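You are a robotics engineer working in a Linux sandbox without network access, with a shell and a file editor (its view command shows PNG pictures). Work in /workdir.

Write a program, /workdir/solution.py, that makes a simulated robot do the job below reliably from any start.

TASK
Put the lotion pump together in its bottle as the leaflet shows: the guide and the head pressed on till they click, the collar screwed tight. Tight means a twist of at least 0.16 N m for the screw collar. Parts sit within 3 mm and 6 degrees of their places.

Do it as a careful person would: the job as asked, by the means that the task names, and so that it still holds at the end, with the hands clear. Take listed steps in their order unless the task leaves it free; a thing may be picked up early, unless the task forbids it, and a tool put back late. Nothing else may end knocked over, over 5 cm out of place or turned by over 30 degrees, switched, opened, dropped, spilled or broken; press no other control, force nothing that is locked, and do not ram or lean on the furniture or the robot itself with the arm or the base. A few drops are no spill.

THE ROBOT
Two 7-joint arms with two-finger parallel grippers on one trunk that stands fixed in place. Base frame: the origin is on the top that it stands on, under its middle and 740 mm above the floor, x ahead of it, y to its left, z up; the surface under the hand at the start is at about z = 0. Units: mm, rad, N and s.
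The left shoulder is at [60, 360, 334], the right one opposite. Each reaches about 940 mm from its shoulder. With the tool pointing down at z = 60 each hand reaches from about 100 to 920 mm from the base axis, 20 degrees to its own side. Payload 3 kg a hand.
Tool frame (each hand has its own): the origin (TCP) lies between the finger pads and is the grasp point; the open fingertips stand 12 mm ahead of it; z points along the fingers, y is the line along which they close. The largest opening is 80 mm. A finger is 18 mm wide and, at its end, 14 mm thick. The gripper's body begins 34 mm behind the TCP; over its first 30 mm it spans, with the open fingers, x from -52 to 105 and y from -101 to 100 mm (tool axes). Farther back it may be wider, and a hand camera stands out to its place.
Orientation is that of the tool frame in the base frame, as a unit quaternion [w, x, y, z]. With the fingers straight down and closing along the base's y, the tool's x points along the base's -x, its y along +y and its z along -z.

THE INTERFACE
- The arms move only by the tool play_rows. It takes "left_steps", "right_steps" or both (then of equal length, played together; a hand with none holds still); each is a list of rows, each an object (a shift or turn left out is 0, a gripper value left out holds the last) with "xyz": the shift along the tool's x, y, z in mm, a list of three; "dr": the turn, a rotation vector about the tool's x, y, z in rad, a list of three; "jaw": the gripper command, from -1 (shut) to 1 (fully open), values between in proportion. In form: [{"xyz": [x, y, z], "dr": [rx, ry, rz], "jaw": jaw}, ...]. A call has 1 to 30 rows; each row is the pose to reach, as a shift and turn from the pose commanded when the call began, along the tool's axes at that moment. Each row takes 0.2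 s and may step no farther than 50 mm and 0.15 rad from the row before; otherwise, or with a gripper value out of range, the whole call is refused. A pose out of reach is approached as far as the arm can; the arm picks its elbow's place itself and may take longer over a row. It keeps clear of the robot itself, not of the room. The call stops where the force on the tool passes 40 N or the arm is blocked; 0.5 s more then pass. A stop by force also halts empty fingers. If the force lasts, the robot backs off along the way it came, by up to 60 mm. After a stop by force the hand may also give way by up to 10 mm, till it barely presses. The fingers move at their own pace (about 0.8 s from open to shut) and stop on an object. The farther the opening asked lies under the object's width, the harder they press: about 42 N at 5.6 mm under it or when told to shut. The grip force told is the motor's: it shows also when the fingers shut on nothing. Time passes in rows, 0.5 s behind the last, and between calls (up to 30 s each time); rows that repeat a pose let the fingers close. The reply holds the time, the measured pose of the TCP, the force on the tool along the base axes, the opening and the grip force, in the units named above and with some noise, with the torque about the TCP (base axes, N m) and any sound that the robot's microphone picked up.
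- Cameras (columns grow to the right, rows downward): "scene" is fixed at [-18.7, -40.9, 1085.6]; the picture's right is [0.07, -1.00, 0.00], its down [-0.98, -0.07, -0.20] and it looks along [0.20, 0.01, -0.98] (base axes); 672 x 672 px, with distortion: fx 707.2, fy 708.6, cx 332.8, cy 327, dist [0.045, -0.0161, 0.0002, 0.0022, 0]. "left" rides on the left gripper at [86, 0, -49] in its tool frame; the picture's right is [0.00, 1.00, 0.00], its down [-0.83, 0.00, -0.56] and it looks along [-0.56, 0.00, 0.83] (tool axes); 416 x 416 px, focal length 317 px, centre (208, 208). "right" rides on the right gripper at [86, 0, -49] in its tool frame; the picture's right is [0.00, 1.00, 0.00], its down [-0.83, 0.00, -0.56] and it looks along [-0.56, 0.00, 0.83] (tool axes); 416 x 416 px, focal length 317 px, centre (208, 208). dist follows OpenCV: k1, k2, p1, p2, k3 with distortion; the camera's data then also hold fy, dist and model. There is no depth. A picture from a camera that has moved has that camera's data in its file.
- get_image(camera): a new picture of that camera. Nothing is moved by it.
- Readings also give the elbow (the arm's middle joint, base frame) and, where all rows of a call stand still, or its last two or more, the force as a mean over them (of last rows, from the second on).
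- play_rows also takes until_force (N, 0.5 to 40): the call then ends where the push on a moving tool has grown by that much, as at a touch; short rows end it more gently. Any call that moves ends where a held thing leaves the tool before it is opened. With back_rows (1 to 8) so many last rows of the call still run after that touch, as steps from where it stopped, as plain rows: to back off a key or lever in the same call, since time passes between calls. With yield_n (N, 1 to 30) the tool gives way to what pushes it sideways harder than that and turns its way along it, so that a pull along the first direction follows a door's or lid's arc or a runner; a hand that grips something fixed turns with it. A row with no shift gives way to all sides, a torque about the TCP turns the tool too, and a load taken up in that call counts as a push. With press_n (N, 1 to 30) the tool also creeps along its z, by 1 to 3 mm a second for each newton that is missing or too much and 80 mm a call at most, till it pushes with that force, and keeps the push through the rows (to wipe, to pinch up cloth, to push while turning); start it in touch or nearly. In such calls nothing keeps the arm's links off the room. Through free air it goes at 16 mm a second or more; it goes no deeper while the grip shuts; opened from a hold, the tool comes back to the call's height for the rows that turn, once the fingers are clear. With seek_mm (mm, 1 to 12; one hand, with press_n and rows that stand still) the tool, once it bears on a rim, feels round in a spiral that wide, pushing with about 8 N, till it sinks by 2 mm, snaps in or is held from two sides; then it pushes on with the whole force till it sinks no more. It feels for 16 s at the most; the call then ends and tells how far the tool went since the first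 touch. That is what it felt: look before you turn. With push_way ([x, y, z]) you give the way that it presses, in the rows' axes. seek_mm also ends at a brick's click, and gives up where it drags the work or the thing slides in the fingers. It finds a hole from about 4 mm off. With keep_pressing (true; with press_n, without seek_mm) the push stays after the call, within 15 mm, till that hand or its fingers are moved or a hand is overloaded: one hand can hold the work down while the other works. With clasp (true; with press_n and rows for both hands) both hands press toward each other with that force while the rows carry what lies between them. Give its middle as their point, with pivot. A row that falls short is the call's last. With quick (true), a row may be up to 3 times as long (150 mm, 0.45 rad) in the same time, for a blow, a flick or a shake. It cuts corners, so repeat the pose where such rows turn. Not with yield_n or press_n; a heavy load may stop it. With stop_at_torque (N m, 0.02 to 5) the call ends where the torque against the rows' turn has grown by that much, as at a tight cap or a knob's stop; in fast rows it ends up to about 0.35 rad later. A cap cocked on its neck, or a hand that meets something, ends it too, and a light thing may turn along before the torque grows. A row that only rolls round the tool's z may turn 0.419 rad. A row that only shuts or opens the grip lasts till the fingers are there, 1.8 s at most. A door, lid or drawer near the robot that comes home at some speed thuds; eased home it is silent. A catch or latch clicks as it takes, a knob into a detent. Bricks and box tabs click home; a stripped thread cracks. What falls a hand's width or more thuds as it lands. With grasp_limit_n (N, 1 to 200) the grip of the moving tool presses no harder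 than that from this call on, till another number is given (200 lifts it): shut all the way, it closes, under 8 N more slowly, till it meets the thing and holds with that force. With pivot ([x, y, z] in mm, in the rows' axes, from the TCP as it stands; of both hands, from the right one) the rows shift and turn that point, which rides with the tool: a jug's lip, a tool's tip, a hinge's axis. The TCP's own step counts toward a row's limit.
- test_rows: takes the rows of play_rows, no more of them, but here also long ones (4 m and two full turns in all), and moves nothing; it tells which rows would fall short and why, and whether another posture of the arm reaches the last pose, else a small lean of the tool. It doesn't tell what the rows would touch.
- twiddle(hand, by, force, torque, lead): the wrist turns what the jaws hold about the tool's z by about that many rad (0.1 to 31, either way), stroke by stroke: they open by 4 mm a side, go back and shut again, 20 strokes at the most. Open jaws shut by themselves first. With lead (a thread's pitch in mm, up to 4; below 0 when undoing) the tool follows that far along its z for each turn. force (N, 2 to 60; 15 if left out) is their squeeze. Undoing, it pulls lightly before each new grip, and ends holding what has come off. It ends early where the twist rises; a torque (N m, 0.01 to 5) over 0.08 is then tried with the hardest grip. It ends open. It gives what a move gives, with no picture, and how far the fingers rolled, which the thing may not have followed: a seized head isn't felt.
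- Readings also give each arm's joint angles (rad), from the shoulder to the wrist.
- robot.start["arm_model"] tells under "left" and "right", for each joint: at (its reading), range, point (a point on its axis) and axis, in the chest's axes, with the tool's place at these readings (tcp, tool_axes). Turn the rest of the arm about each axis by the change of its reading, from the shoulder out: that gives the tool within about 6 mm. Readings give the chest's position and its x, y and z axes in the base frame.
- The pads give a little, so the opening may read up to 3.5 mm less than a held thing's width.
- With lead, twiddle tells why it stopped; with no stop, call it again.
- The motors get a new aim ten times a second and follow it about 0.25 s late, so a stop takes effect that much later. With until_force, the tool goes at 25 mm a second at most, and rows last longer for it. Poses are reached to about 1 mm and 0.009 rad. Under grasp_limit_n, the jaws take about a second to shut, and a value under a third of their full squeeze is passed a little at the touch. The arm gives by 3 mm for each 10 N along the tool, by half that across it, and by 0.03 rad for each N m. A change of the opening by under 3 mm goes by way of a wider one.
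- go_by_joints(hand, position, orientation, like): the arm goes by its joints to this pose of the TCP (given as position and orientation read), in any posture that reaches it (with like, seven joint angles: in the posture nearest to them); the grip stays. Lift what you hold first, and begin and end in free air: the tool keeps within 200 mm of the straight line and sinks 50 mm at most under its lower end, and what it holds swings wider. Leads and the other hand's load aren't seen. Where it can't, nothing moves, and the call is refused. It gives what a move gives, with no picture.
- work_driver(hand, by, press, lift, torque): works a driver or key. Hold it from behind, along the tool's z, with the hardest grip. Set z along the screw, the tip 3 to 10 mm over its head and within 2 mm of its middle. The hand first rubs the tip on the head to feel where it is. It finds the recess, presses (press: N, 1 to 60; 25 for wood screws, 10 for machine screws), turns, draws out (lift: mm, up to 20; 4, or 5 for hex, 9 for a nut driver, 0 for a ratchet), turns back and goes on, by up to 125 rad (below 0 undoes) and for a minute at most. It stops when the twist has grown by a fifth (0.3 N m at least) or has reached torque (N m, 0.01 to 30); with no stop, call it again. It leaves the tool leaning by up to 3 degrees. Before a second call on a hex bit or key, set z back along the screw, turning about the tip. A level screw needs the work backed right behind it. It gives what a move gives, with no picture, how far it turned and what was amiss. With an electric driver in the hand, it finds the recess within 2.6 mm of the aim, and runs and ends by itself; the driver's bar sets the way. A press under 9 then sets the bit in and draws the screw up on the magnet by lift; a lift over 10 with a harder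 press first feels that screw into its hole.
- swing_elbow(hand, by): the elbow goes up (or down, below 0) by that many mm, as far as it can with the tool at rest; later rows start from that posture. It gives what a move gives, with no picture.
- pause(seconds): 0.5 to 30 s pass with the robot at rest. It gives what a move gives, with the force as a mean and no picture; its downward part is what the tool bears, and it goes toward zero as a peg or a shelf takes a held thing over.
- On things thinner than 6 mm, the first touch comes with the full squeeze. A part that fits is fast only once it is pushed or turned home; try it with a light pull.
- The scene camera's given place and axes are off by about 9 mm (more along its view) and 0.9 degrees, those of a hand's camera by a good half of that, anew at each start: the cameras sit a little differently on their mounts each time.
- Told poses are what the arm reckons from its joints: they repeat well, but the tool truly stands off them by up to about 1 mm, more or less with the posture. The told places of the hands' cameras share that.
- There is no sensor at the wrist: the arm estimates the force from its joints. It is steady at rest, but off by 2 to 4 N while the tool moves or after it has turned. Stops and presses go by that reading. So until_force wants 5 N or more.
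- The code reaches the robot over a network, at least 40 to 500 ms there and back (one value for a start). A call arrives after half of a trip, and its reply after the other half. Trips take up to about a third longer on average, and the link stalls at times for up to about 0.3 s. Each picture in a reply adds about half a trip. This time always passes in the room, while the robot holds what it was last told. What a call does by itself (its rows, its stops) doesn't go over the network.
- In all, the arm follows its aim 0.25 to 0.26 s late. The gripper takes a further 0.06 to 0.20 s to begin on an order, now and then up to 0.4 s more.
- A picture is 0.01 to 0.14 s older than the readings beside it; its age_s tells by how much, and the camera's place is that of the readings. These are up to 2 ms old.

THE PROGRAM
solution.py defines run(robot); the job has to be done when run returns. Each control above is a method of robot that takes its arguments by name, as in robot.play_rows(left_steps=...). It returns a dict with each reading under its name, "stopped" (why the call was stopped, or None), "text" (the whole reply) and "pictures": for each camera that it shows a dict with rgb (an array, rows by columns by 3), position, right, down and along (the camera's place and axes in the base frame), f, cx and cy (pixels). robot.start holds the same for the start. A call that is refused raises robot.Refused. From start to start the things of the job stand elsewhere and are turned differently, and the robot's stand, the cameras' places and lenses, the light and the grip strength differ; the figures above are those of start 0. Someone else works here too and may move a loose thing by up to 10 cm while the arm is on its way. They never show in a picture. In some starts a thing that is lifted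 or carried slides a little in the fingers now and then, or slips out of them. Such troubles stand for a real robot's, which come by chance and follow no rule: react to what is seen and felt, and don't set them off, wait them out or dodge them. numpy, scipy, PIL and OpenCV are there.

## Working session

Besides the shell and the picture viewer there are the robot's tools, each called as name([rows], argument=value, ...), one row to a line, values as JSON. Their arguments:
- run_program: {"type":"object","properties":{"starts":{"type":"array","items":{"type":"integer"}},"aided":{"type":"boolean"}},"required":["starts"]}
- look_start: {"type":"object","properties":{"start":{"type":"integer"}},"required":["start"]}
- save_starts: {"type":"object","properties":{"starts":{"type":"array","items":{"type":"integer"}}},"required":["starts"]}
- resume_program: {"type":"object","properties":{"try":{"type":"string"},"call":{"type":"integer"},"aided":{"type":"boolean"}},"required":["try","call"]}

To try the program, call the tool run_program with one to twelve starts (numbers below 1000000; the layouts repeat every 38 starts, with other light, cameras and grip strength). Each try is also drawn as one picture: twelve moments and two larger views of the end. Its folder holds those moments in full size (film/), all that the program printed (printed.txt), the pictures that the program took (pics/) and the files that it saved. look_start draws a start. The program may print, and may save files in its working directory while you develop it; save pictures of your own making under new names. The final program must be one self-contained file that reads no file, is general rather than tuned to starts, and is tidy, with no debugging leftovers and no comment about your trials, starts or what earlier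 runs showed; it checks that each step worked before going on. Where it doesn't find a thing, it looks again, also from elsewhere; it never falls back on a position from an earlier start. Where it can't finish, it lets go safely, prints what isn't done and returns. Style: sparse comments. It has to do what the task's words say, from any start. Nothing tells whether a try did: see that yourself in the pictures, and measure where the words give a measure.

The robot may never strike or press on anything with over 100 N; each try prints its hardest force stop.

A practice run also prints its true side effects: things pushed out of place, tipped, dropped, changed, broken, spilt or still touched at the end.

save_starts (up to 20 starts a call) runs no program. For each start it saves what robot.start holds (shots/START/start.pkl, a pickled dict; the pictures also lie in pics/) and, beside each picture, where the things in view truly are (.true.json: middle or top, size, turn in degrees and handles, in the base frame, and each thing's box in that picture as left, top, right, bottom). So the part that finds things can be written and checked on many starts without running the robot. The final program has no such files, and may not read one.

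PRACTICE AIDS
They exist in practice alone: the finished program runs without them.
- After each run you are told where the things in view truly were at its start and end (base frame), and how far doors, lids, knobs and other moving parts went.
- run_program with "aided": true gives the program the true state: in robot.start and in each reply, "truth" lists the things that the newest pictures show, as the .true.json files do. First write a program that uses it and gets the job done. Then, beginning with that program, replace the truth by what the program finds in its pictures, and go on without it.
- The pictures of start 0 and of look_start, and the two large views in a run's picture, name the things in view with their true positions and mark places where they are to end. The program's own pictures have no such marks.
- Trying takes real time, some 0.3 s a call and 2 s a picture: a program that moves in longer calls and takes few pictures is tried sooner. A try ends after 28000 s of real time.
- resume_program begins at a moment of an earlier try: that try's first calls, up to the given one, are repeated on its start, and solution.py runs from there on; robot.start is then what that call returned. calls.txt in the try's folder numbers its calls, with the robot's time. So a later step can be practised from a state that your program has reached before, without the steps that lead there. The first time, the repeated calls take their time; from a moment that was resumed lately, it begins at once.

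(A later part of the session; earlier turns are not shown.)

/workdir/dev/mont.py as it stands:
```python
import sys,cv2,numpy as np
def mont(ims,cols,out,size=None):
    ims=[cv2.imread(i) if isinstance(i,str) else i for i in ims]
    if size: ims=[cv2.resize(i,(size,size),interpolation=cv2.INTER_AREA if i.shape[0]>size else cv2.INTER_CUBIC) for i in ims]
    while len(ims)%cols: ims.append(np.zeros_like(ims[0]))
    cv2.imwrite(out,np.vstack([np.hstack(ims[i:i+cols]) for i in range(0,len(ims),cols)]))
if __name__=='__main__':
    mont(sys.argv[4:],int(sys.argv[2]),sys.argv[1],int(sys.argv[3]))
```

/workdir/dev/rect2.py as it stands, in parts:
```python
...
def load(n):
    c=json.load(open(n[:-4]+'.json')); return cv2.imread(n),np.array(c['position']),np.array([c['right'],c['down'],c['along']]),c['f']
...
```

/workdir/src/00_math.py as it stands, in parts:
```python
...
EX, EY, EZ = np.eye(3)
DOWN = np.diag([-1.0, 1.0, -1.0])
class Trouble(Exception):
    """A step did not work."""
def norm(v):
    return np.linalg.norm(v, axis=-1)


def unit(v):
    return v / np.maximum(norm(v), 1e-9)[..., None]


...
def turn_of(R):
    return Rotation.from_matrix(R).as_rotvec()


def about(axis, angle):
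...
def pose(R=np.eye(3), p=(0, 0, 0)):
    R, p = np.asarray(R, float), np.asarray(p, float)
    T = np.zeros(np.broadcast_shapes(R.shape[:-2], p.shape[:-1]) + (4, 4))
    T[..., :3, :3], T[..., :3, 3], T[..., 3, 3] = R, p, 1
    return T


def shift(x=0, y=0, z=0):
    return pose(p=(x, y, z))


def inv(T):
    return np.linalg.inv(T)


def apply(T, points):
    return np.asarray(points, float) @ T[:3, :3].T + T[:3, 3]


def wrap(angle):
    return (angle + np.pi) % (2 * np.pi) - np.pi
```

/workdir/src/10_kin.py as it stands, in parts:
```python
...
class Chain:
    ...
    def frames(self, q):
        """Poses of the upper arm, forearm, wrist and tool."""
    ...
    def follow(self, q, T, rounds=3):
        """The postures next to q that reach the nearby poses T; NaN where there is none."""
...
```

View /workdir/view/a.jpg

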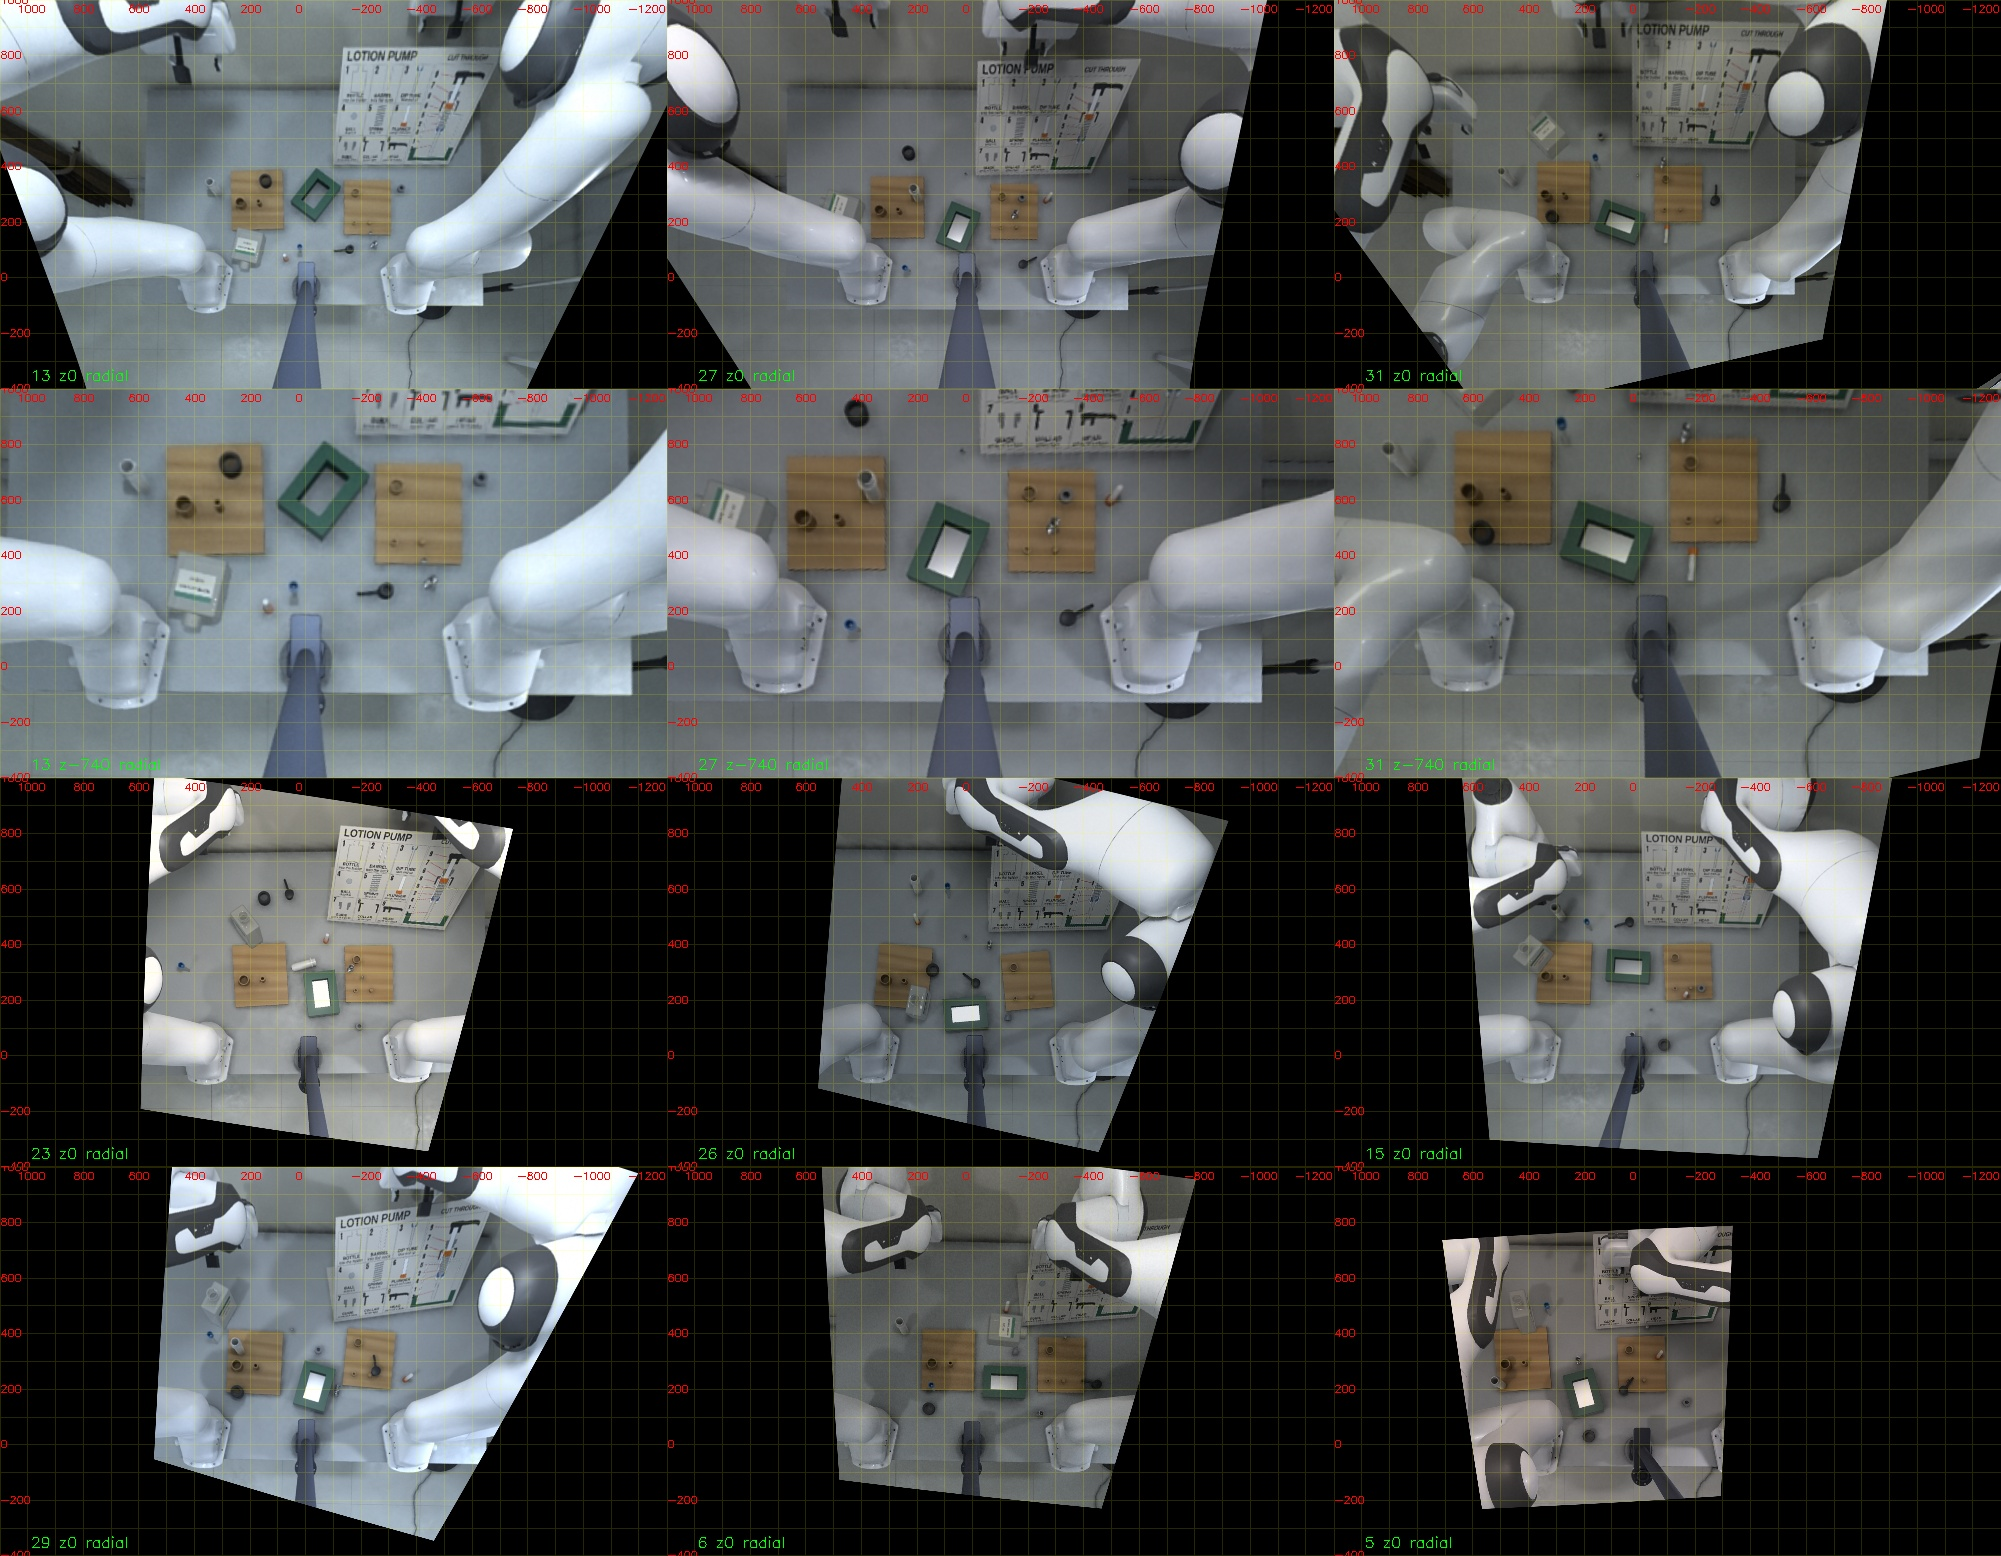

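```bash
cd /workdir; cat > src/20_solids.py <<'E'
# Obstacles are prisms (pose, half sizes, corner radius); the arm is a set of spheres (x, y, z, radius).

def box(x0, x1, y0, y1, z0, z1):
    return shift((x0 + x1) / 2, (y0 + y1) / 2, (z0 + z1) / 2), np.array([x1 - x0, y1 - y0, z1 - z0]) / 2, 0


def cylinder(radius, z0, z1, x=0, y=0):
    return shift(x, y, (z0 + z1) / 2), np.array([0, 0, z1 - z0]) / 2, radius


def placed(T, solids):
    return [(T @ S, half, radius) for S, half, radius in solids]


def distance(solids, points, horizon=130):
    """Distance from each point to the nearest solid, capped at the horizon."""
    flat = np.reshape(points, (-1, 3)).T.astype(np.float32, order='C')
    nearest = np.full(flat.shape[1], horizon, np.float32)
    if not flat.size:
        return nearest.reshape(np.shape(points)[:-1])
    low, high = flat.min(1), flat.max(1)
    for T, half, radius in solids:
        if norm(T[:3, 3] - T[:3, 3].clip(low, high)) > norm(half) + radius + horizon:
            continue
        T = T.astype(np.float32)
        x, y, z = np.abs(T[:3, :3].T @ (flat - T[:3, 3:])) - half[:, None].astype(np.float32)
        side = np.sqrt(np.maximum(x, 0) ** 2 + np.maximum(y, 0) ** 2) + np.minimum(np.maximum(x, y), 0) - radius
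        d = np.sqrt(np.maximum(side, 0) ** 2 + np.maximum(z, 0) ** 2) + np.minimum(np.maximum(side, z), 0)
        np.minimum(nearest, d, out=nearest)
    return nearest.reshape(np.shape(points)[:-1])


def carried(T, spheres):
    return spheres[:, :3] @ np.swapaxes(T[..., :3, :3], -1, -2) + T[..., None, :3, 3]


def gap(solids, T, spheres):
    return (distance(solids, carried(T, spheres)) - spheres[:, 3]).min(-1)


TABLE = [box(-150, 800, -850, 850, -200, 0)]
WALLS = [box(725, 1200, -1000, 1000, 0, 1500), box(-600, 800, 880, 1200, 0, 1500), box(-600, 800, -1200, -880, 0, 1500)]
POST = [cylinder(48, 0, 62), cylinder(30, 0, 90), box(-105, 70, -26, 26, 82, 106), cylinder(24, 0, 1200, -10),
        box(-200, 60, -110, 110, 780, 1200)]
ARM_BASES = [solid for y in (360, -360) for solid in (
    cylinder(66, 0, 390, 60, y), cylinder(78, 0, 60, 56, y), box(-100, 85, y - 98, y + 98, 0, 20),
    box(-98, 50, y - 85, y + 85, 0, 85))]
ROOM = TABLE + WALLS + POST + ARM_BASES

PALM = np.array([(0, y, -55, 21) for y in range(-84, 85, 21)] + [(0, y, -90, 23) for y in range(-80, 81, 40)]
                + [(x, y, -39, 5) for x in (-14, 14) for y in range(-96, 97, 16)]
                + [(-38, 0, -62, 25), (92, 0, -62, 22), (58, 0, -80, 14), (-48, -48, -135, 28), (0, 75, -112, 20)]
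                + [(0, 0, z, 48) for z in (-140, -195, -250)], float)
WRIST = np.array([(0, 70, 0, 55), (0, -70, 0, 55), (0, 70, -100, 42), (0, -70, -100, 42), (0, 0, 0, 58),
                  (0, 0, -200, 75), (0, 0, -290, 62)], float)
ELBOW = np.array([(0, 55, 0, 62), (0, -55, 0, 62)], float)
SHOULDER = np.array([(-82.5, 0, -60, 64), (-82.5, 0, -150, 66), (-82.5, 0, -235, 80)], float)


def fingers(opening):
    one = [(x, y, z, 1) for x in (-8, 8) for y in (1, 13) for z in (11, -5)]
    one += [(-3, 7, 5, 7), (3, 7, 5, 7), (0, 17, -14, 10), (0, 20, -27, 11)]
    return np.array([(x, s * (opening / 2 + y), z, r) for s in (1, -1) for x, y, z, r in one])


E
cat > src/60_arm.py <<'E'
# Moving

class Arm:
    def __init__(self, rig, side):
        self.rig, self.side = rig, side
        self.chain = Chain(rig.reply['arm_model'][side], rig.reply['chest position'])
        self.outward = np.sign(self.chain.shoulder[1])
        self.rest = np.array([1.0 * self.outward, -0.75, 0, 2.25, 0, 1.65, 0]) * self.chain.signs
        self.load = np.zeros((0, 4))

    def read(self, name):
        return np.array(self.rig.reply[f'{self.side}_{name}'])

    @property
    def q(self):
        return self.read('joint angles')

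    @property
    def opening(self):
        return float(self.read('opening'))

    @property
    def T(self):
        return pose(Rotation.from_quat(np.roll(self.read('orientation'), -1)).as_matrix(), self.read('position'))

    def as_solids(self):
        upper, fore, _, tool = self.chain.frames(self.q)
        return (placed(upper, [box(-150, 65, -125, 125, -380, 65)]) + placed(fore, [box(-65, 65, -125, 125, -384, 60)])
                + placed(tool, [box(-60, 115, -105, 105, -290, 12)]))

    def clearance(self, q, solids, opening=80):
        upper, fore, _, tool = self.chain.frames(q)
        hand = np.vstack([PALM, fingers(opening), self.load])
        room = np.minimum.reduce([gap(solids, tool, hand), gap(solids, fore, WRIST) - 5, gap(solids, upper, ELBOW) - 5])
        hinge = about(2, q[..., 0] * self.chain.signs[0])[..., None, :, 1]
        body = np.concatenate([carried(upper, SHOULDER), self.chain.shoulder + hinge * [[-70], [70]]], -2)
        near = np.concatenate([carried(tool, hand), carried(fore, WRIST[:5])], -2)
        sizes = np.r_[hand[:, 3], WRIST[:5, 3]][:, None] + np.r_[SHOULDER[:, 3], 62, 62]
        return np.minimum(room, (norm(near[..., None, :] - body[..., None, :, :]) - sizes).min((-1, -2)) - 5)

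    def strain(self, q):
        """How awkward postures are: twisted, or close to a limit or a singularity."""
        slack = np.maximum(np.minimum(q - self.chain.low, self.chain.high - q) * [1, 1, 1, 2, 1, 1, 1] - 0.06, 1e-4)
        return (0.12 * q[..., 2] ** 2 + 0.08 * q[..., 4] ** 2 + (0.08 / slack).max(-1)
                + 4 * np.maximum(1.05 - q[..., 3], 0) + 0.5 * np.maximum(np.abs(q[..., 1]) - 1, 0))

    def plan(self, paths, solids, opening=80, margin=2, keep=5):
        """For each short path of tool poses, the best posture to begin it in and its cost."""
        paths = np.asarray(paths)
        postures, costs = np.zeros((len(paths), 7)), np.full(len(paths), np.inf)
        q, index = self.chain.postures(paths[:, 0])
        travel = 0.12 * np.abs(q - self.q).max(-1, initial=0)
        order = np.lexsort((self.strain(q) + travel, index))
        rank = np.arange(len(order)) - np.searchsorted(index[order], index[order])
        order = order[np.isin(rank, [0, 2, 5, 9, 14, 20, 28, 38][:keep])]
        first, index, travel = q[order], index[order], travel[order]
        q, worst = first, np.zeros(len(first))
        for step in range(paths.shape[1]):
            if step:
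                q = self.chain.follow(q, paths[index, step])
            worst = np.maximum(worst, self.strain(q))
            fine = worst < 4
            fine[fine] = self.clearance(q[fine], solids, opening) > (margin if step else max(margin, 8))
            q, first, index, travel, worst = (v[fine] for v in (q, first, index, travel, worst))
        for k in np.argsort(-worst - travel):
            postures[index[k]], costs[index[k]] = first[k], worst[k] + travel[k]
        return postures, costs

    def route(self, goal, solids):
        """Postures leading to the goal, clear all the way: straight, or through two growing trees."""
        start = self.q
        ends = self.clearance(np.array([start, goal]), solids, self.opening)

        def free(a, b):
            q = np.linspace(a, b, int(np.abs(b - a).max() / 0.03) + 3)
            leeway = ends - 2 + 100 * np.abs(q[:, None] - [start, goal]).max(-1)
            return (self.clearance(q, solids, self.opening) > np.minimum(22, leeway.min(-1))).all()

        if free(start, goal):
            return [goal]
        trees = [[[start]], [[goal]]]
        for tree in trees:
            T = self.chain.tool(tree[0][0])
            for way in (EZ, -T[:3, 2], unit(EZ + EX)):
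                path = tree[0]
                for rise in (40, 90, 150):
                    q = self.chain.follow(path[-1], shift(*way * rise) @ T, 5)
                    if not (self.chain.slack(q) > 0.03 and free(path[-1], q)):
                        break
                    path = path + [q]
                    tree.append(path)
        pairs = sorted(itertools.product(*trees), key=lambda pair: len(pair[0] + pair[1]))
        found = next((a + b[::-1] for a, b in pairs if free(a[-1], b[-1])), None)
        for attempt in range(600):
            if found:
                break
            aim = start + (goal - start) * self.rig.chance.random() + self.rig.chance.normal(0, 0.3 + attempt / 500, 7)
            aim = aim.clip(self.chain.low + 0.1, self.chain.high - 0.1)
            reached = []
            for tree in trees:
                path = min(tree, key=lambda p: norm(p[-1] - aim))
                short = path[-1] + 0.4 * (aim - path[-1])
                if free(path[-1], aim):
                    reached.append(path + [aim])
                    tree.append(path + [aim])
                elif free(path[-1], short):
                    tree.append(path + [short])
            if len(reached) == 2:
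                found = reached[0] + reached[1][-2::-1]
        if not found:
            raise Trouble('no clear way for the arm')
        kept = [0]
        while kept[-1] < len(found) - 1:
            here = kept[-1]
            kept.append(next(k for k in range(len(found) - 1, here, -1) if k == here + 1 or free(found[here], found[k])))
        return [found[k] for k in kept[1:]]

    def go(self, goal, solids):
        if np.abs(goal - self.q).max() > 0.004:
            for q in self.route(goal, solids):
                self.swing(q)

    def swing(self, goal):
        """A straight move in joint space, in legs short enough for the robot to take them as they are."""
        line = self.chain.tool(np.linspace(self.q, goal, 21))[:, :3, 3]
        if (norm(line - np.linspace(line[0], line[-1], 21)).max() > 120
                or line[:, 2].min() < min(line[0, 2], line[-1, 2]) - 30):
            self.swing((self.q + goal) / 2)
            return self.swing(goal)
        T = self.chain.tool(goal)
        reply = self.rig.call('go_by_joints', hand=self.side, position=T[:3, 3].tolist(), like=goal.tolist(),
                              orientation=np.roll(Rotation.from_matrix(T[:3, :3]).as_quat(), 1).tolist())
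        if reply['stopped']:
            raise Trouble(f"a move was stopped ({reply['stopped']})")

    def play(self, rows, **options):
        return self.rig.call('play_rows', **{f'{self.side}_steps': rows}, **options)

    def move(self, T, stride=25, jaw=None, **options):
        """A straight move of the tool to the pose T."""
        step = inv(self.T) @ T
        d, w = step[:3, 3], turn_of(step[:3, :3])
        count = min(int(max(norm(d) / stride, norm(w) / 0.12)) + 1, 30)
        grip = {} if jaw is None else {'jaw': jaw / 40 - 1}
        return self.play([{'xyz': (d * k / count).tolist(), 'dr': (w * k / count).tolist(), **grip}
                          for k in range(1, count + 1)], **options)

    def grip(self, opening, **options):
        self.play([{'jaw': float(np.clip(opening / 40 - 1, -1, 1))}], **options)
        return self.opening


E
cat > dev/collect.py <<'E'
import pickle,time
CAMERA = pose(np.array([[0,1,0],[-0.827,0,-0.5623],[-0.5623,0,0.827]]).T,[85.9,0,-48.7])
class Rig:
    def __init__(s,robot):
        s.robot=robot; s.reply=robot.start; s.chance=np.random.default_rng(0)
        s.arms={h:Arm(s,h) for h in('left','right')}; s.views=[]; s.truth={}
    def call(s,name,**kw):
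        try: s.reply=getattr(s.robot,name)(**kw)
        except s.robot.Refused as e: raise Trouble(str(e))
        return s.reply
    def shot(s,a,tag):
        o=s.robot.get_image(camera=a.side)
        s.views.append(dict(pic=o['pictures'][a.side],side=a.side,T=a.T,opening=a.opening,tag=tag,q=a.q))
        for t in o.get('truth',[]): s.truth[t['name']]=t
SURVEY=[((430,400,450),0.0,0.45),((320,560,440),-0.9,0.6),((330,250,440),1.3,0.55),((490,110,450),-0.3,0.5),((290,50,420),-1.5,0.55),((110,130,400),-2.2,0.5)]
def run(robot):
    rig=Rig(robot); L,R=rig.arms['left'],rig.arms['right']
    unknown=[box(-100,800,-850,850,0,160),box(480,800,-700,200,0,275)]
    for a in (L,R):
        a.move(pose(DOWN,[min(a.T[0,3],650),a.T[1,3],400]),45)
    for a,b in((L,R),(R,L)): a.go(a.rest,ROOM+unknown+b.as_solids())
    for a,b in((L,R),(R,L)):
        S=ROOM+unknown+b.as_solids()
        for p,yaw,lean in SURVEY:
            Rr=about(2,yaw*a.outward)@about(1,lean)@DOWN
            T=pose(Rr,np.array(p)*[1,a.outward,1]-Rr@CAMERA[:3,3])
            q,c=a.plan([[T]],S,keep=8)
            if not np.isfinite(c[0]): print('no',a.side,p); continue
            a.go(q[0],S); rig.shot(a,'survey')
        a.go(a.rest,S)
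    if CLOSE:
        W=[]
        for n,t in rig.truth.items():
            c=t['centre'];z=t['foot_top_z'][1];s=np.array(t['size'])/2
            if 'leaflet' in n: W+=placed(pose(about(2,np.radians(t['yaw']+90)),[c[0],c[1],0])@shift(-96),placed(pose(about(1,-np.radians(62))),[box(0,300,-212,212,-90,3)]))
            elif t['tilt']>3: W.append(cylinder(norm(s),0,z,c[0],c[1]))
            else: W+=placed(pose(about(2,np.radians(t['yaw'])),[c[0],c[1],0]),[box(-s[0],s[0],-s[1],s[1],0,z)])
        for a,b in((R,L),(L,R)):
            S=ROOM+W+b.as_solids()
            for n,t in list(rig.truth.items()):
                c=np.array(t['centre'])
                d={h:abs(norm((c-x.chain.shoulder)[:2])-480) for h,x in rig.arms.items()}
                if min(d,key=d.get)!=a.side or 'leaflet' in n or (CLOSE==1 and('board' in n or 'holder' in n)): continue
                dist=(125 if CLOSE==2 else 150)+max(t['size'])*0.7
                yaws=np.arange(-3.1,3.1,0.2);Ts=[]
                for y in yaws:
                    Rr=about(2,y)@about(1,-0.35 if CLOSE==2 and y>0 else 0)@DOWN
                    Ts.append([pose(Rr,c-Rr@(CAMERA[:3,3]+dist*CAMERA[:3,2]))])
                q,cost=a.plan(Ts,S,margin=12)
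                for k in range(1+CLOSE):
                    i=np.argmin(cost)
                    if not np.isfinite(cost[i]): print('no view',n,k); break
                    cost[np.abs(wrap(yaws-yaws[i]))<1.1]=np.inf
                    try: a.go(q[i],S); rig.shot(a,n)
                    except Trouble as e: print(n,e)
            if CLOSE==2:
                q,cost=a.plan([[pose(about(1,0.6)@DOWN,[480,0,330])]],S); a.go(q[0],S)
                for w in(80,50,25,0): a.grip(w); rig.shot(a,'fingers')
                a.grip(80)
            a.go(a.rest,S)
    pickle.dump((rig.views,rig.truth),open('data.pkl','wb'))
E
(cat src/00_math.py src/10_kin.py src/20_solids.py src/60_arm.py dev/collect.py; echo CLOSE=2) > solution.py
```

```text
(no output)
```

run_program(starts=[0,3], aided=true)

```text
start 0: the program ran to its end; ended at 249 s after 148 calls; force stops 0; side effects: none; picture: runs/007_start0/film.png
truly, at the start (base frame, mm): bottle holder middle [309.0, -31.0, 19.0], turned -40.0 degrees; oblong lotion bottle middle [301.0, 110.0, 76.0], turned -169.0 degrees; pump barrel middle [182.0, 214.0, 52.0], turned 93.0 degrees; dip tube middle [311.0, 345.0, 38.0], turned 99.0 degrees; steel valve ball middle [136.0, 48.0, 6.0], turned 30.0 degrees; pump spring middle [207.0, -281.0, 29.0], turned 167.0 degrees; pump plunger middle [151.0, -223.0, 31.0], turned -21.0 degrees; stem guide middle [388.0, -299.0, 18.0], turned 179.0 degrees; screw collar middle [528.0, 164.0, 11.0], turned -147.0 degrees; pump head middle [312.0, -235.0, 21.0], turned -34.0 degrees; lotion pump leaflet middle [552.0, -275.0, 133.0], turned -85.0 degrees; small pump parts board middle [295.0, -220.0, 11.0], turned -90.0 degrees
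truly, at the end (base frame, mm): bottle holder middle [309.0, -31.0, 19.0], turned -40.0 degrees; oblong lotion bottle middle [301.0, 110.0, 76.0], turned -169.0 degrees; pump barrel middle [182.0, 214.0, 52.0], turned 93.0 degrees; dip tube middle [311.0, 345.0, 38.0], turned 99.0 degrees; steel valve ball middle [136.0, 48.0, 6.0], turned 30.0 degrees; pump spring middle [207.0, -281.0, 29.0], turned 167.0 degrees; pump plunger middle [151.0, -223.0, 31.0], turned -21.0 degrees; stem guide middle [388.0, -299.0, 18.0], turned 179.0 degrees; screw collar middle [528.0, 164.0, 11.0], turned -147.0 degrees; pump head middle [312.0, -235.0, 21.0], turned -34.0 degrees
no left (110, 130, 400)
no right (110, 130, 400)
no view pump barrel 2
steel valve ball it found no way there; nothing moved
pump spring it found no way there; nothing moved
no view pump spring 1
pump plunger it found no way there; nothing moved
no view pump plunger 1

start 3: the program ran to its end; ended at 219 s after 142 calls; force stops 0; side effects: none; picture: runs/007_start3/film.png
truly, at the start (base frame, mm): bottle holder middle [235.0, -11.0, 19.0], turned 101.0 degrees; oblong lotion bottle middle [183.0, 145.0, 76.0], turned 166.0 degrees; pump barrel middle [229.0, 249.0, 52.0], turned -22.0 degrees; dip tube middle [302.0, 214.0, 47.0], turned 11.0 degrees; steel valve ball middle [301.0, -137.0, 15.0], turned -134.0 degrees; pump spring middle [93.0, 46.0, 20.0], turned 4.0 degrees; pump plunger middle [279.0, -242.0, 40.0], turned -83.0 degrees; stem guide middle [490.0, -39.0, 9.0], turned 153.0 degrees; screw collar middle [505.0, 226.0, 11.0], turned 4.0 degrees; pump head middle [420.0, 17.0, 12.0], turned -114.0 degrees; lotion pump leaflet middle [573.0, -294.0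, 133.0], turned -92.0 degrees; large pump parts board middle [287.0, 199.0, 20.0], turned -95.0 degrees; small pump parts board middle [300.0, -219.0, 11.0], turned -88.0 degrees
truly, at the end (base frame, mm): bottle holder middle [235.0, -11.0, 19.0], turned 101.0 degrees; oblong lotion bottle middle [183.0, 145.0, 76.0], turned 166.0 degrees; pump barrel middle [229.0, 249.0, 52.0], turned -22.0 degrees; dip tube middle [302.0, 214.0, 47.0], turned 11.0 degrees; steel valve ball middle [301.0, -137.0, 15.0], turned -134.0 degrees; pump spring middle [93.0, 46.0, 20.0], turned 4.0 degrees; pump plunger middle [279.0, -242.0, 40.0], turned -83.0 degrees; stem guide middle [490.0, -39.0, 9.0], turned 153.0 degrees; screw collar middle [476.0, 143.0, 11.0], turned 7.0 degrees; pump head middle [420.0, 17.0, 12.0], turned -114.0 degrees
no left (110, 130, 400)
no right (110, 130, 400)
pump barrel it found no way there; nothing moved
pump spring no clear way for the arm
no view pump spring 1
```

```bash
cd /workdir; d=$(ls -d runs/*start0 | tail -1); ls $d; python3 dev/mont.py view/a.jpg 4 416 $(ls $d/pics/*.png | tail -n +4 | head -12)
```

```text
calls.txt
data.pkl
film
film.png
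pics
printed.txt
solution.py
```

View /workdir/view/a.jpg

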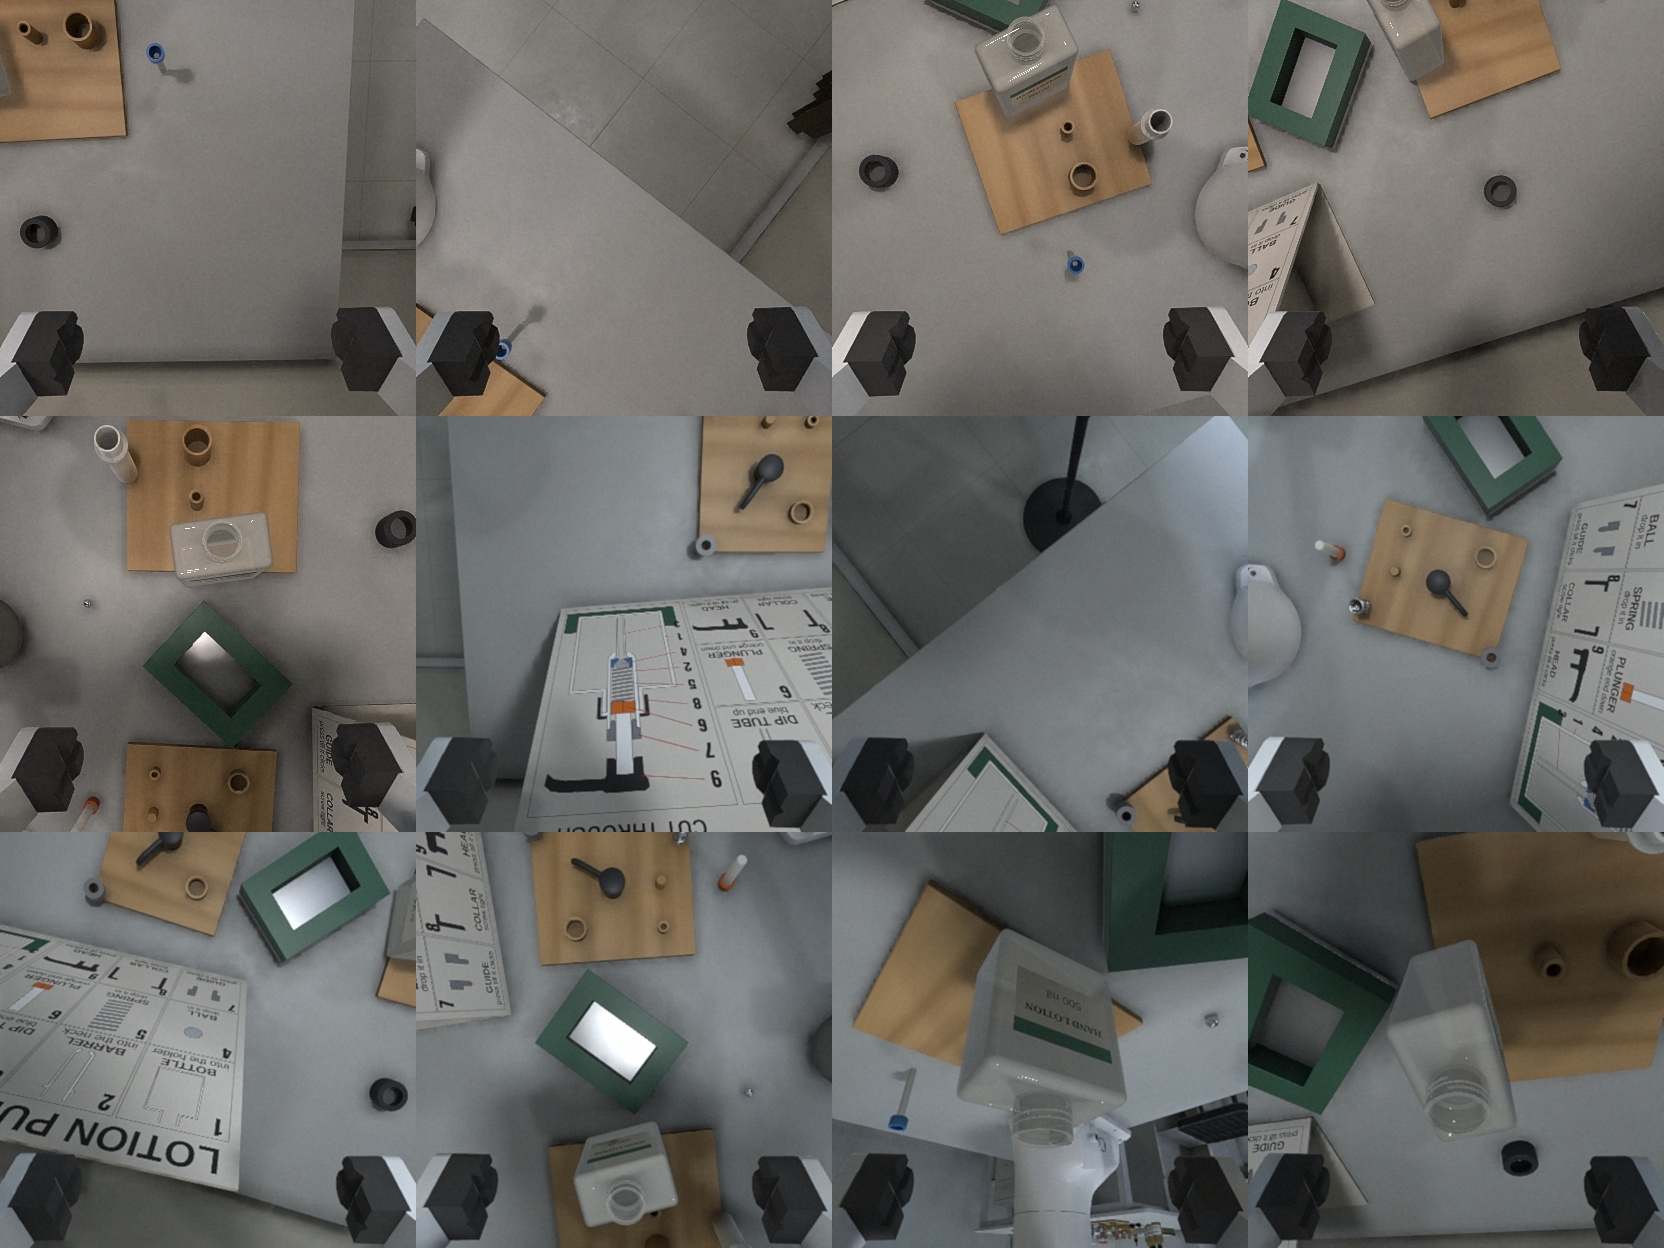

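```bash
cd /workdir; cat > dev/crops.py <<'E'
import pickle,cv2,numpy as np,sys
sys.path.insert(0,'dev')
from mont import mont
V,T=pickle.load(open('runs/007_start0/data.pkl','rb'))
V3,T3=pickle.load(open('runs/007_start3/data.pkl','rb'))
ims=[];M=[]
for v,TT in [(v,T) for v in V]+[(v,T3) for v in V3 if v['tag'] in('steel valve ball','pump plunger','pump spring','pump barrel','stem guide')]:
    p=v['pic'];R=np.array([p['right'],p['down'],p['along']])
    if TT is T: M.append([v['side']=='left',*(v['T'][:3,:3].T@(p['position']-v['T'][:3,3]))])
    if v['tag'] not in TT or 'board' in v['tag']: continue
    t=TT[v['tag']];c=R@(t['centre']-p['position']);u=c[:2]/c[2]*317+208;h=int(max(t['size'])*.65*317/c[2])+8
    ims.append((255*(cv2.getRectSubPix(p['rgb'][...,::-1].copy(),(2*h,2*h),tuple(u))/255.)**.7).astype('u1'))
mont(ims,8,'view/a.jpg',250)
M=np.array(M)
for s in(0,1): print(M[M[:,0]==s].mean(0),M[M[:,0]==s].std(0))
F=[(255*(v['pic']['rgb'][290:,:,::-1]/255.)**.55).astype('u1') for v in V+V3 if v['tag']=='fingers']
print([v['opening'] for v in V if v['tag']=='fingers'])
cv2.imwrite('view/b.jpg',cv2.resize(np.vstack([F[4],F[6],F[7]]),None,fx=3.5,fy=3.5,interpolation=cv2.INTER_CUBIC))
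E
python3 dev/crops.py
```

```text
[  0.          86.0225683   -0.24328661 -48.77416125] [0.         0.43901964 0.46519043 0.29797682]
[ 1.00000000e+00  8.57333941e+01  8.79200672e-03 -4.87211172e+01] [0.         0.37918083 0.42889753 0.23375355]
[80.0, 49.9, 25.1, 0.0, 80.0, 49.9, 25.1, 0.0]
```

View /workdir/view/a.jpg

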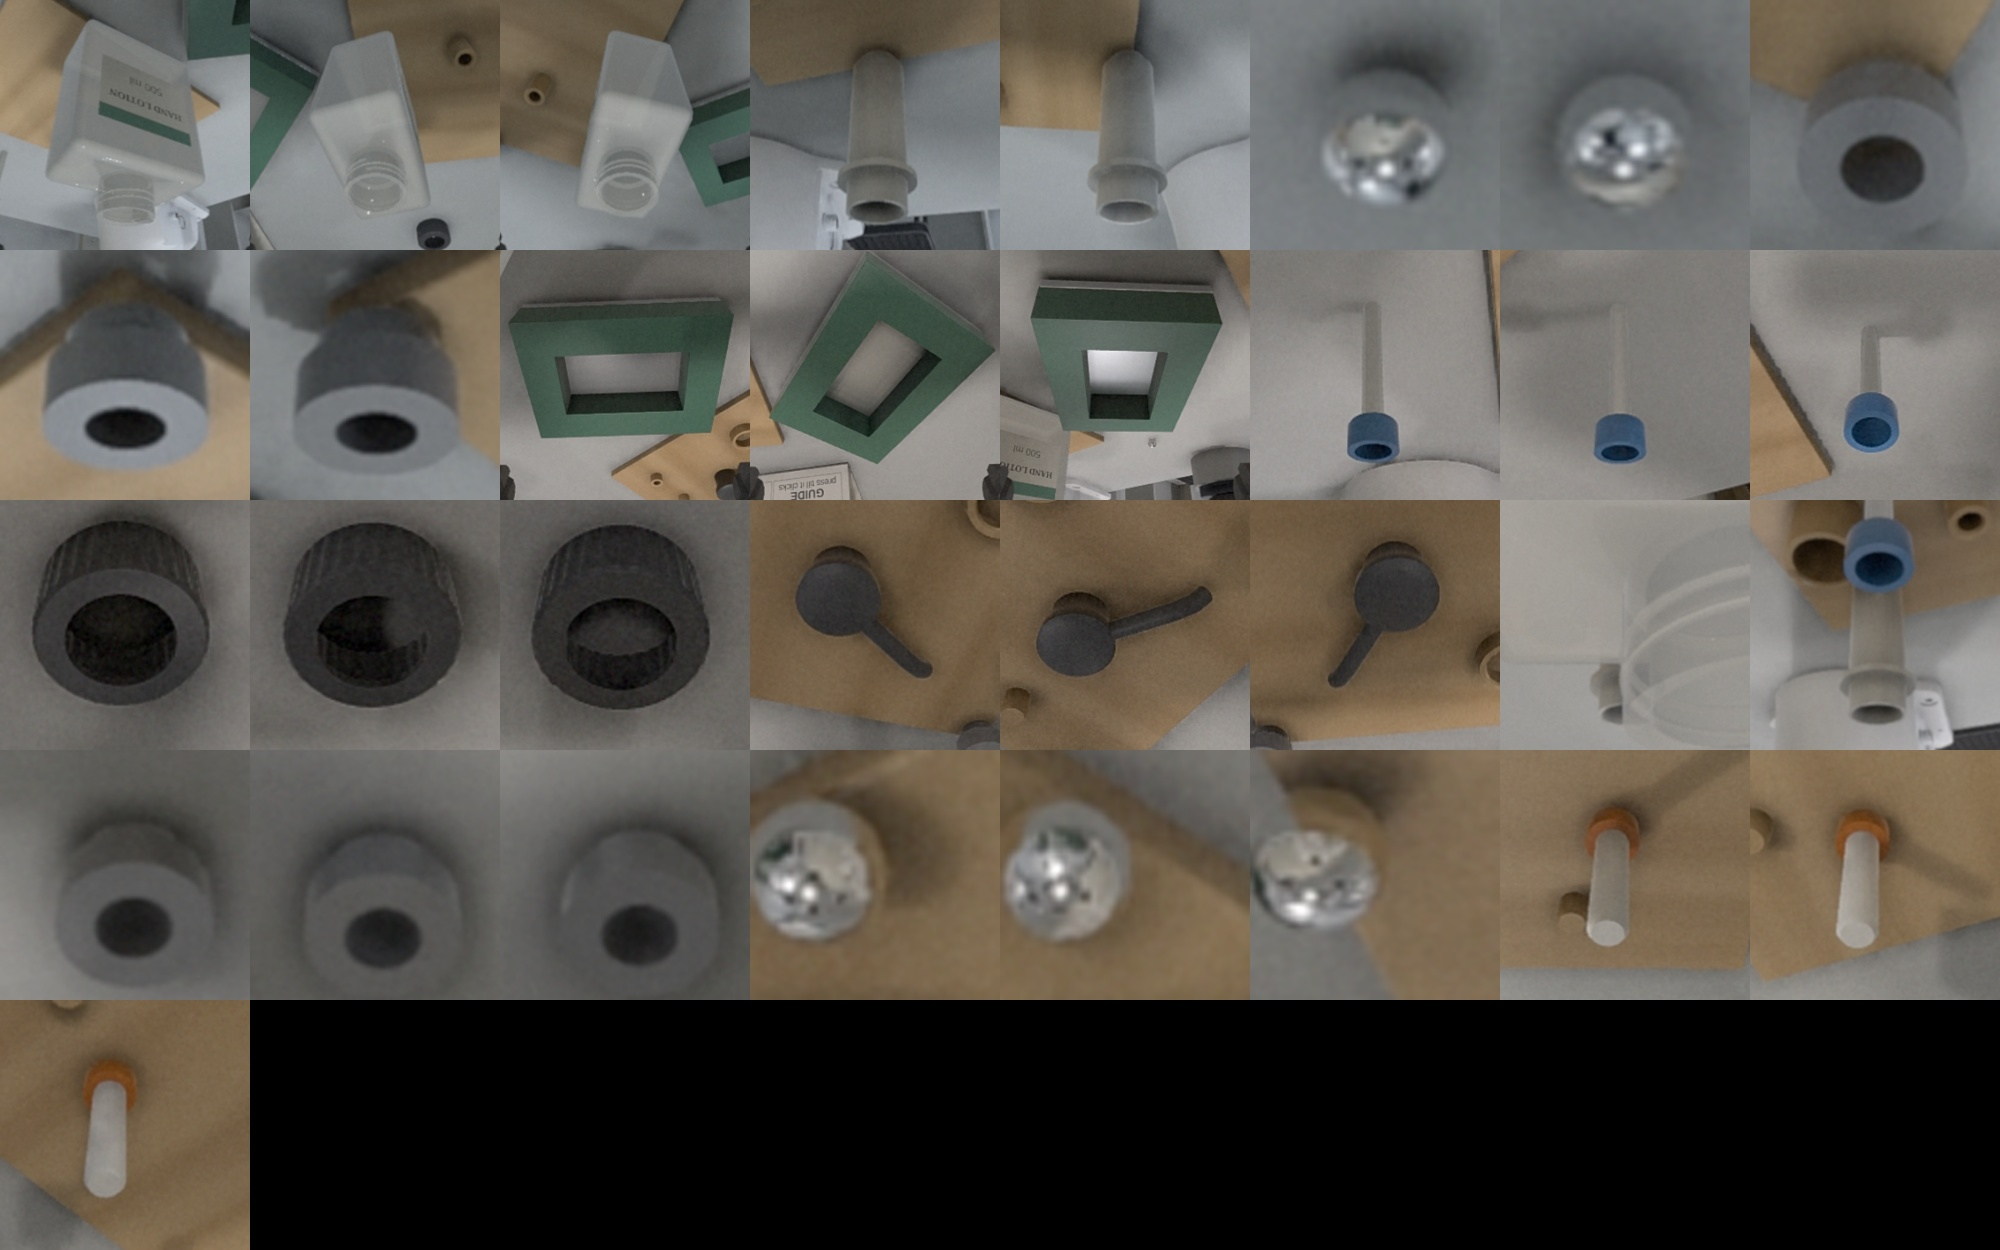

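View /workdir/view/b.jpg

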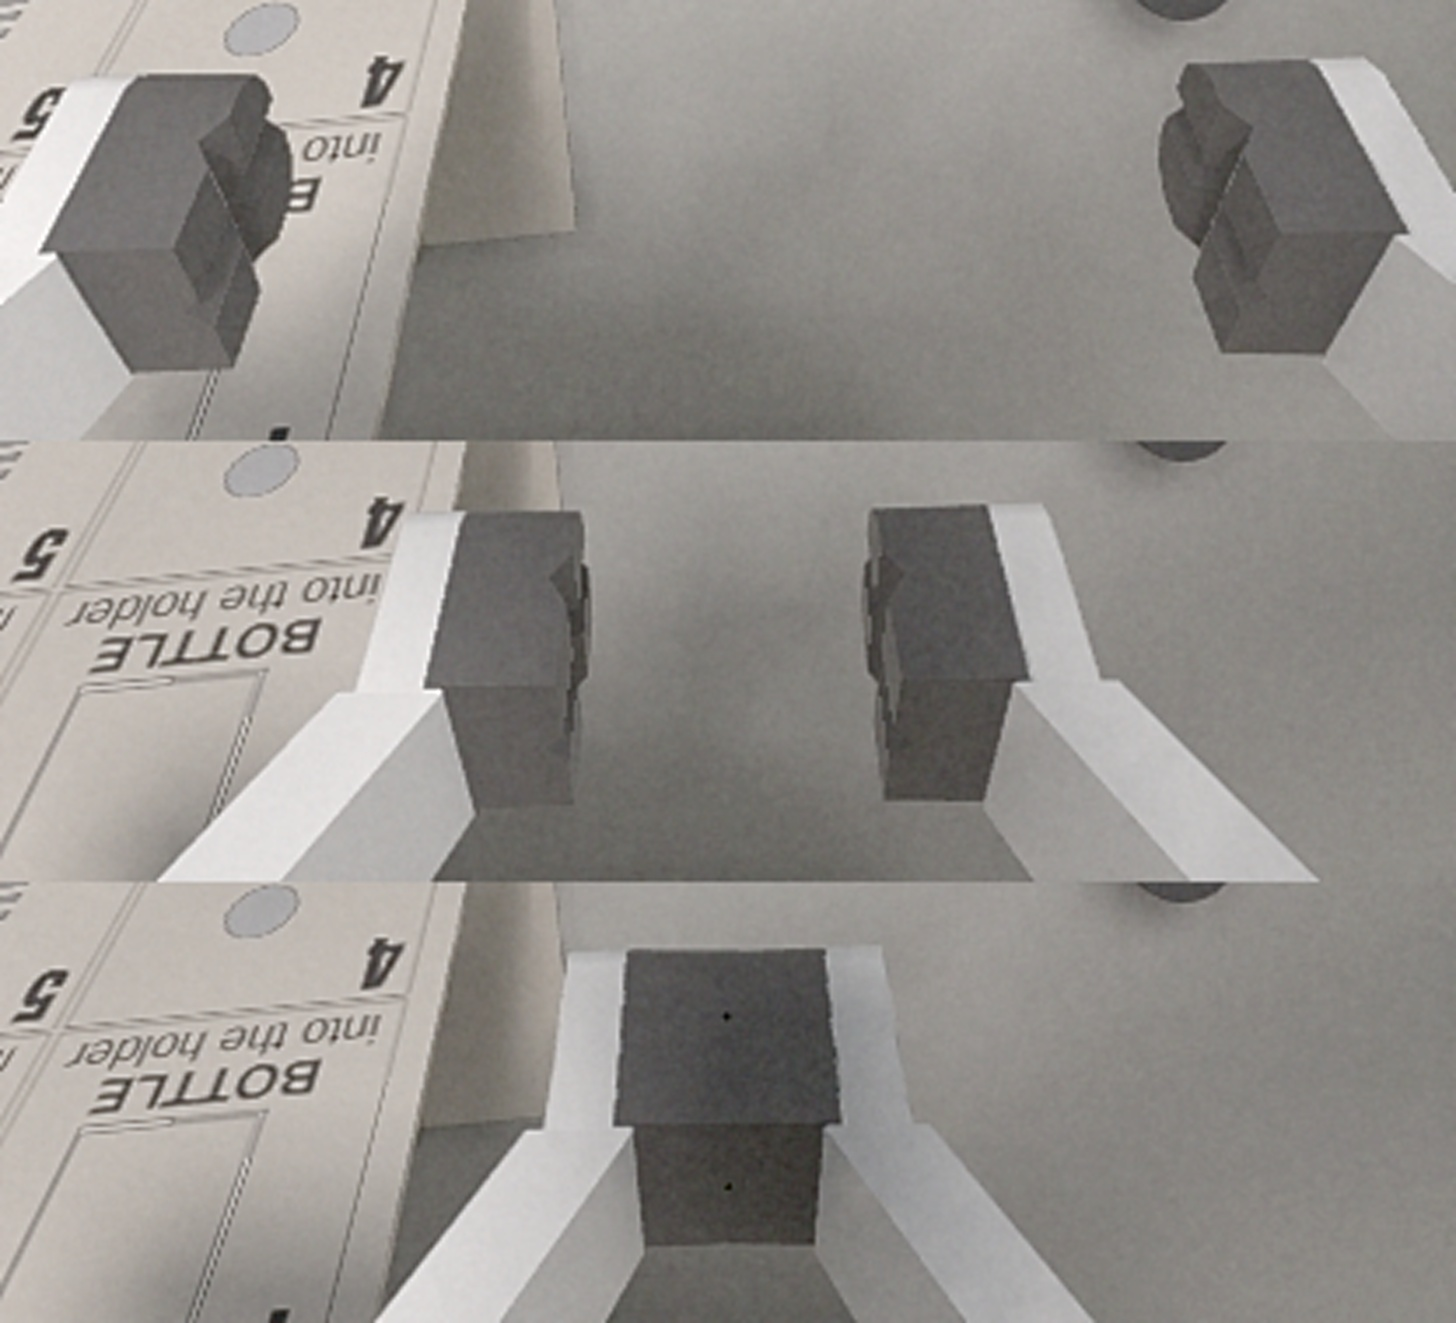

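```bash
cd /workdir; cat > dev/probe.py <<'E'
def run(robot):
    import re
    rig=Rig(robot); L,R=rig.arms['left'],rig.arms['right']
    unknown=[box(-100,800,-850,850,0,160),box(480,800,-700,200,0,275)]
    for a in (L,R): a.move(pose(DOWN,[min(a.T[0,3],650),a.T[1,3],400]),45)
    L.go(L.rest,ROOM+unknown+R.as_solids())
    S=ROOM+unknown+L.as_solids()
    out=[]
    for yaw,lean in ((0,0),(1.57,0),(3.1,0),(1.57,-0.6),(3.1,-0.7)):
        Rr=about(2,yaw)@about(1,lean)@DOWN
        q,c=R.plan([[pose(Rr,[300,-30,260])]],S); R.go(q[0],S)
        for z in (15,150,400):
          for nm,via,a,b in (('post+x',[300,-30],[200,0],[0,0]),('post-y',[220,-40],[170,-110],[-50,-110]),('postL',[240,110],[180,130],[-50,130]),('own',[400,-200],[330,-200],[110,-330]),('other',[260,60],[200,130],[90,330])):
            P=[np.r_[via,z]]+list(np.linspace([*a,z],[*b,z],29))
            rows=[dict(xyz=apply(inv(R.T),p).tolist()) for p in P]
            t=robot.test_rows(right_steps=rows)['text']
            m=re.search(r'rows? (\d+)',t)
            k=int(m.group(1))-1 if m else 29
            q=R.q
            for p in list(np.linspace(R.T[:3,3],P[0],8))+list(np.linspace(P[0],P[1],6))+P[1:k+1]: q=R.chain.follow(q,pose(Rr,p))
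            T=pose(Rr,P[k]);H=np.vstack([PALM,fingers(80)])
            print(yaw,lean,nm,P[k].round(),k,'post',[int(gap([s],T,H)) for s in POST[:4]],'base',int(gap(ARM_BASES,T,H)),'self',R.clearance(q,[]).round(),'all',R.clearance(q,POST+ARM_BASES).round(),'q4',q[3].round(2),re.sub(r'.*?\(row \d+:','',t)[:40])
E
(cat src/00_math.py src/10_kin.py src/20_solids.py src/60_arm.py dev/collect.py dev/probe.py) > solution.py; sed -i 's/^            print(yaw,lean/            print(file=open("o.txt","a"),*[yaw,lean/; s/\[:40\])$/[:40]])/' solution.py
```

```text
(no output)
```

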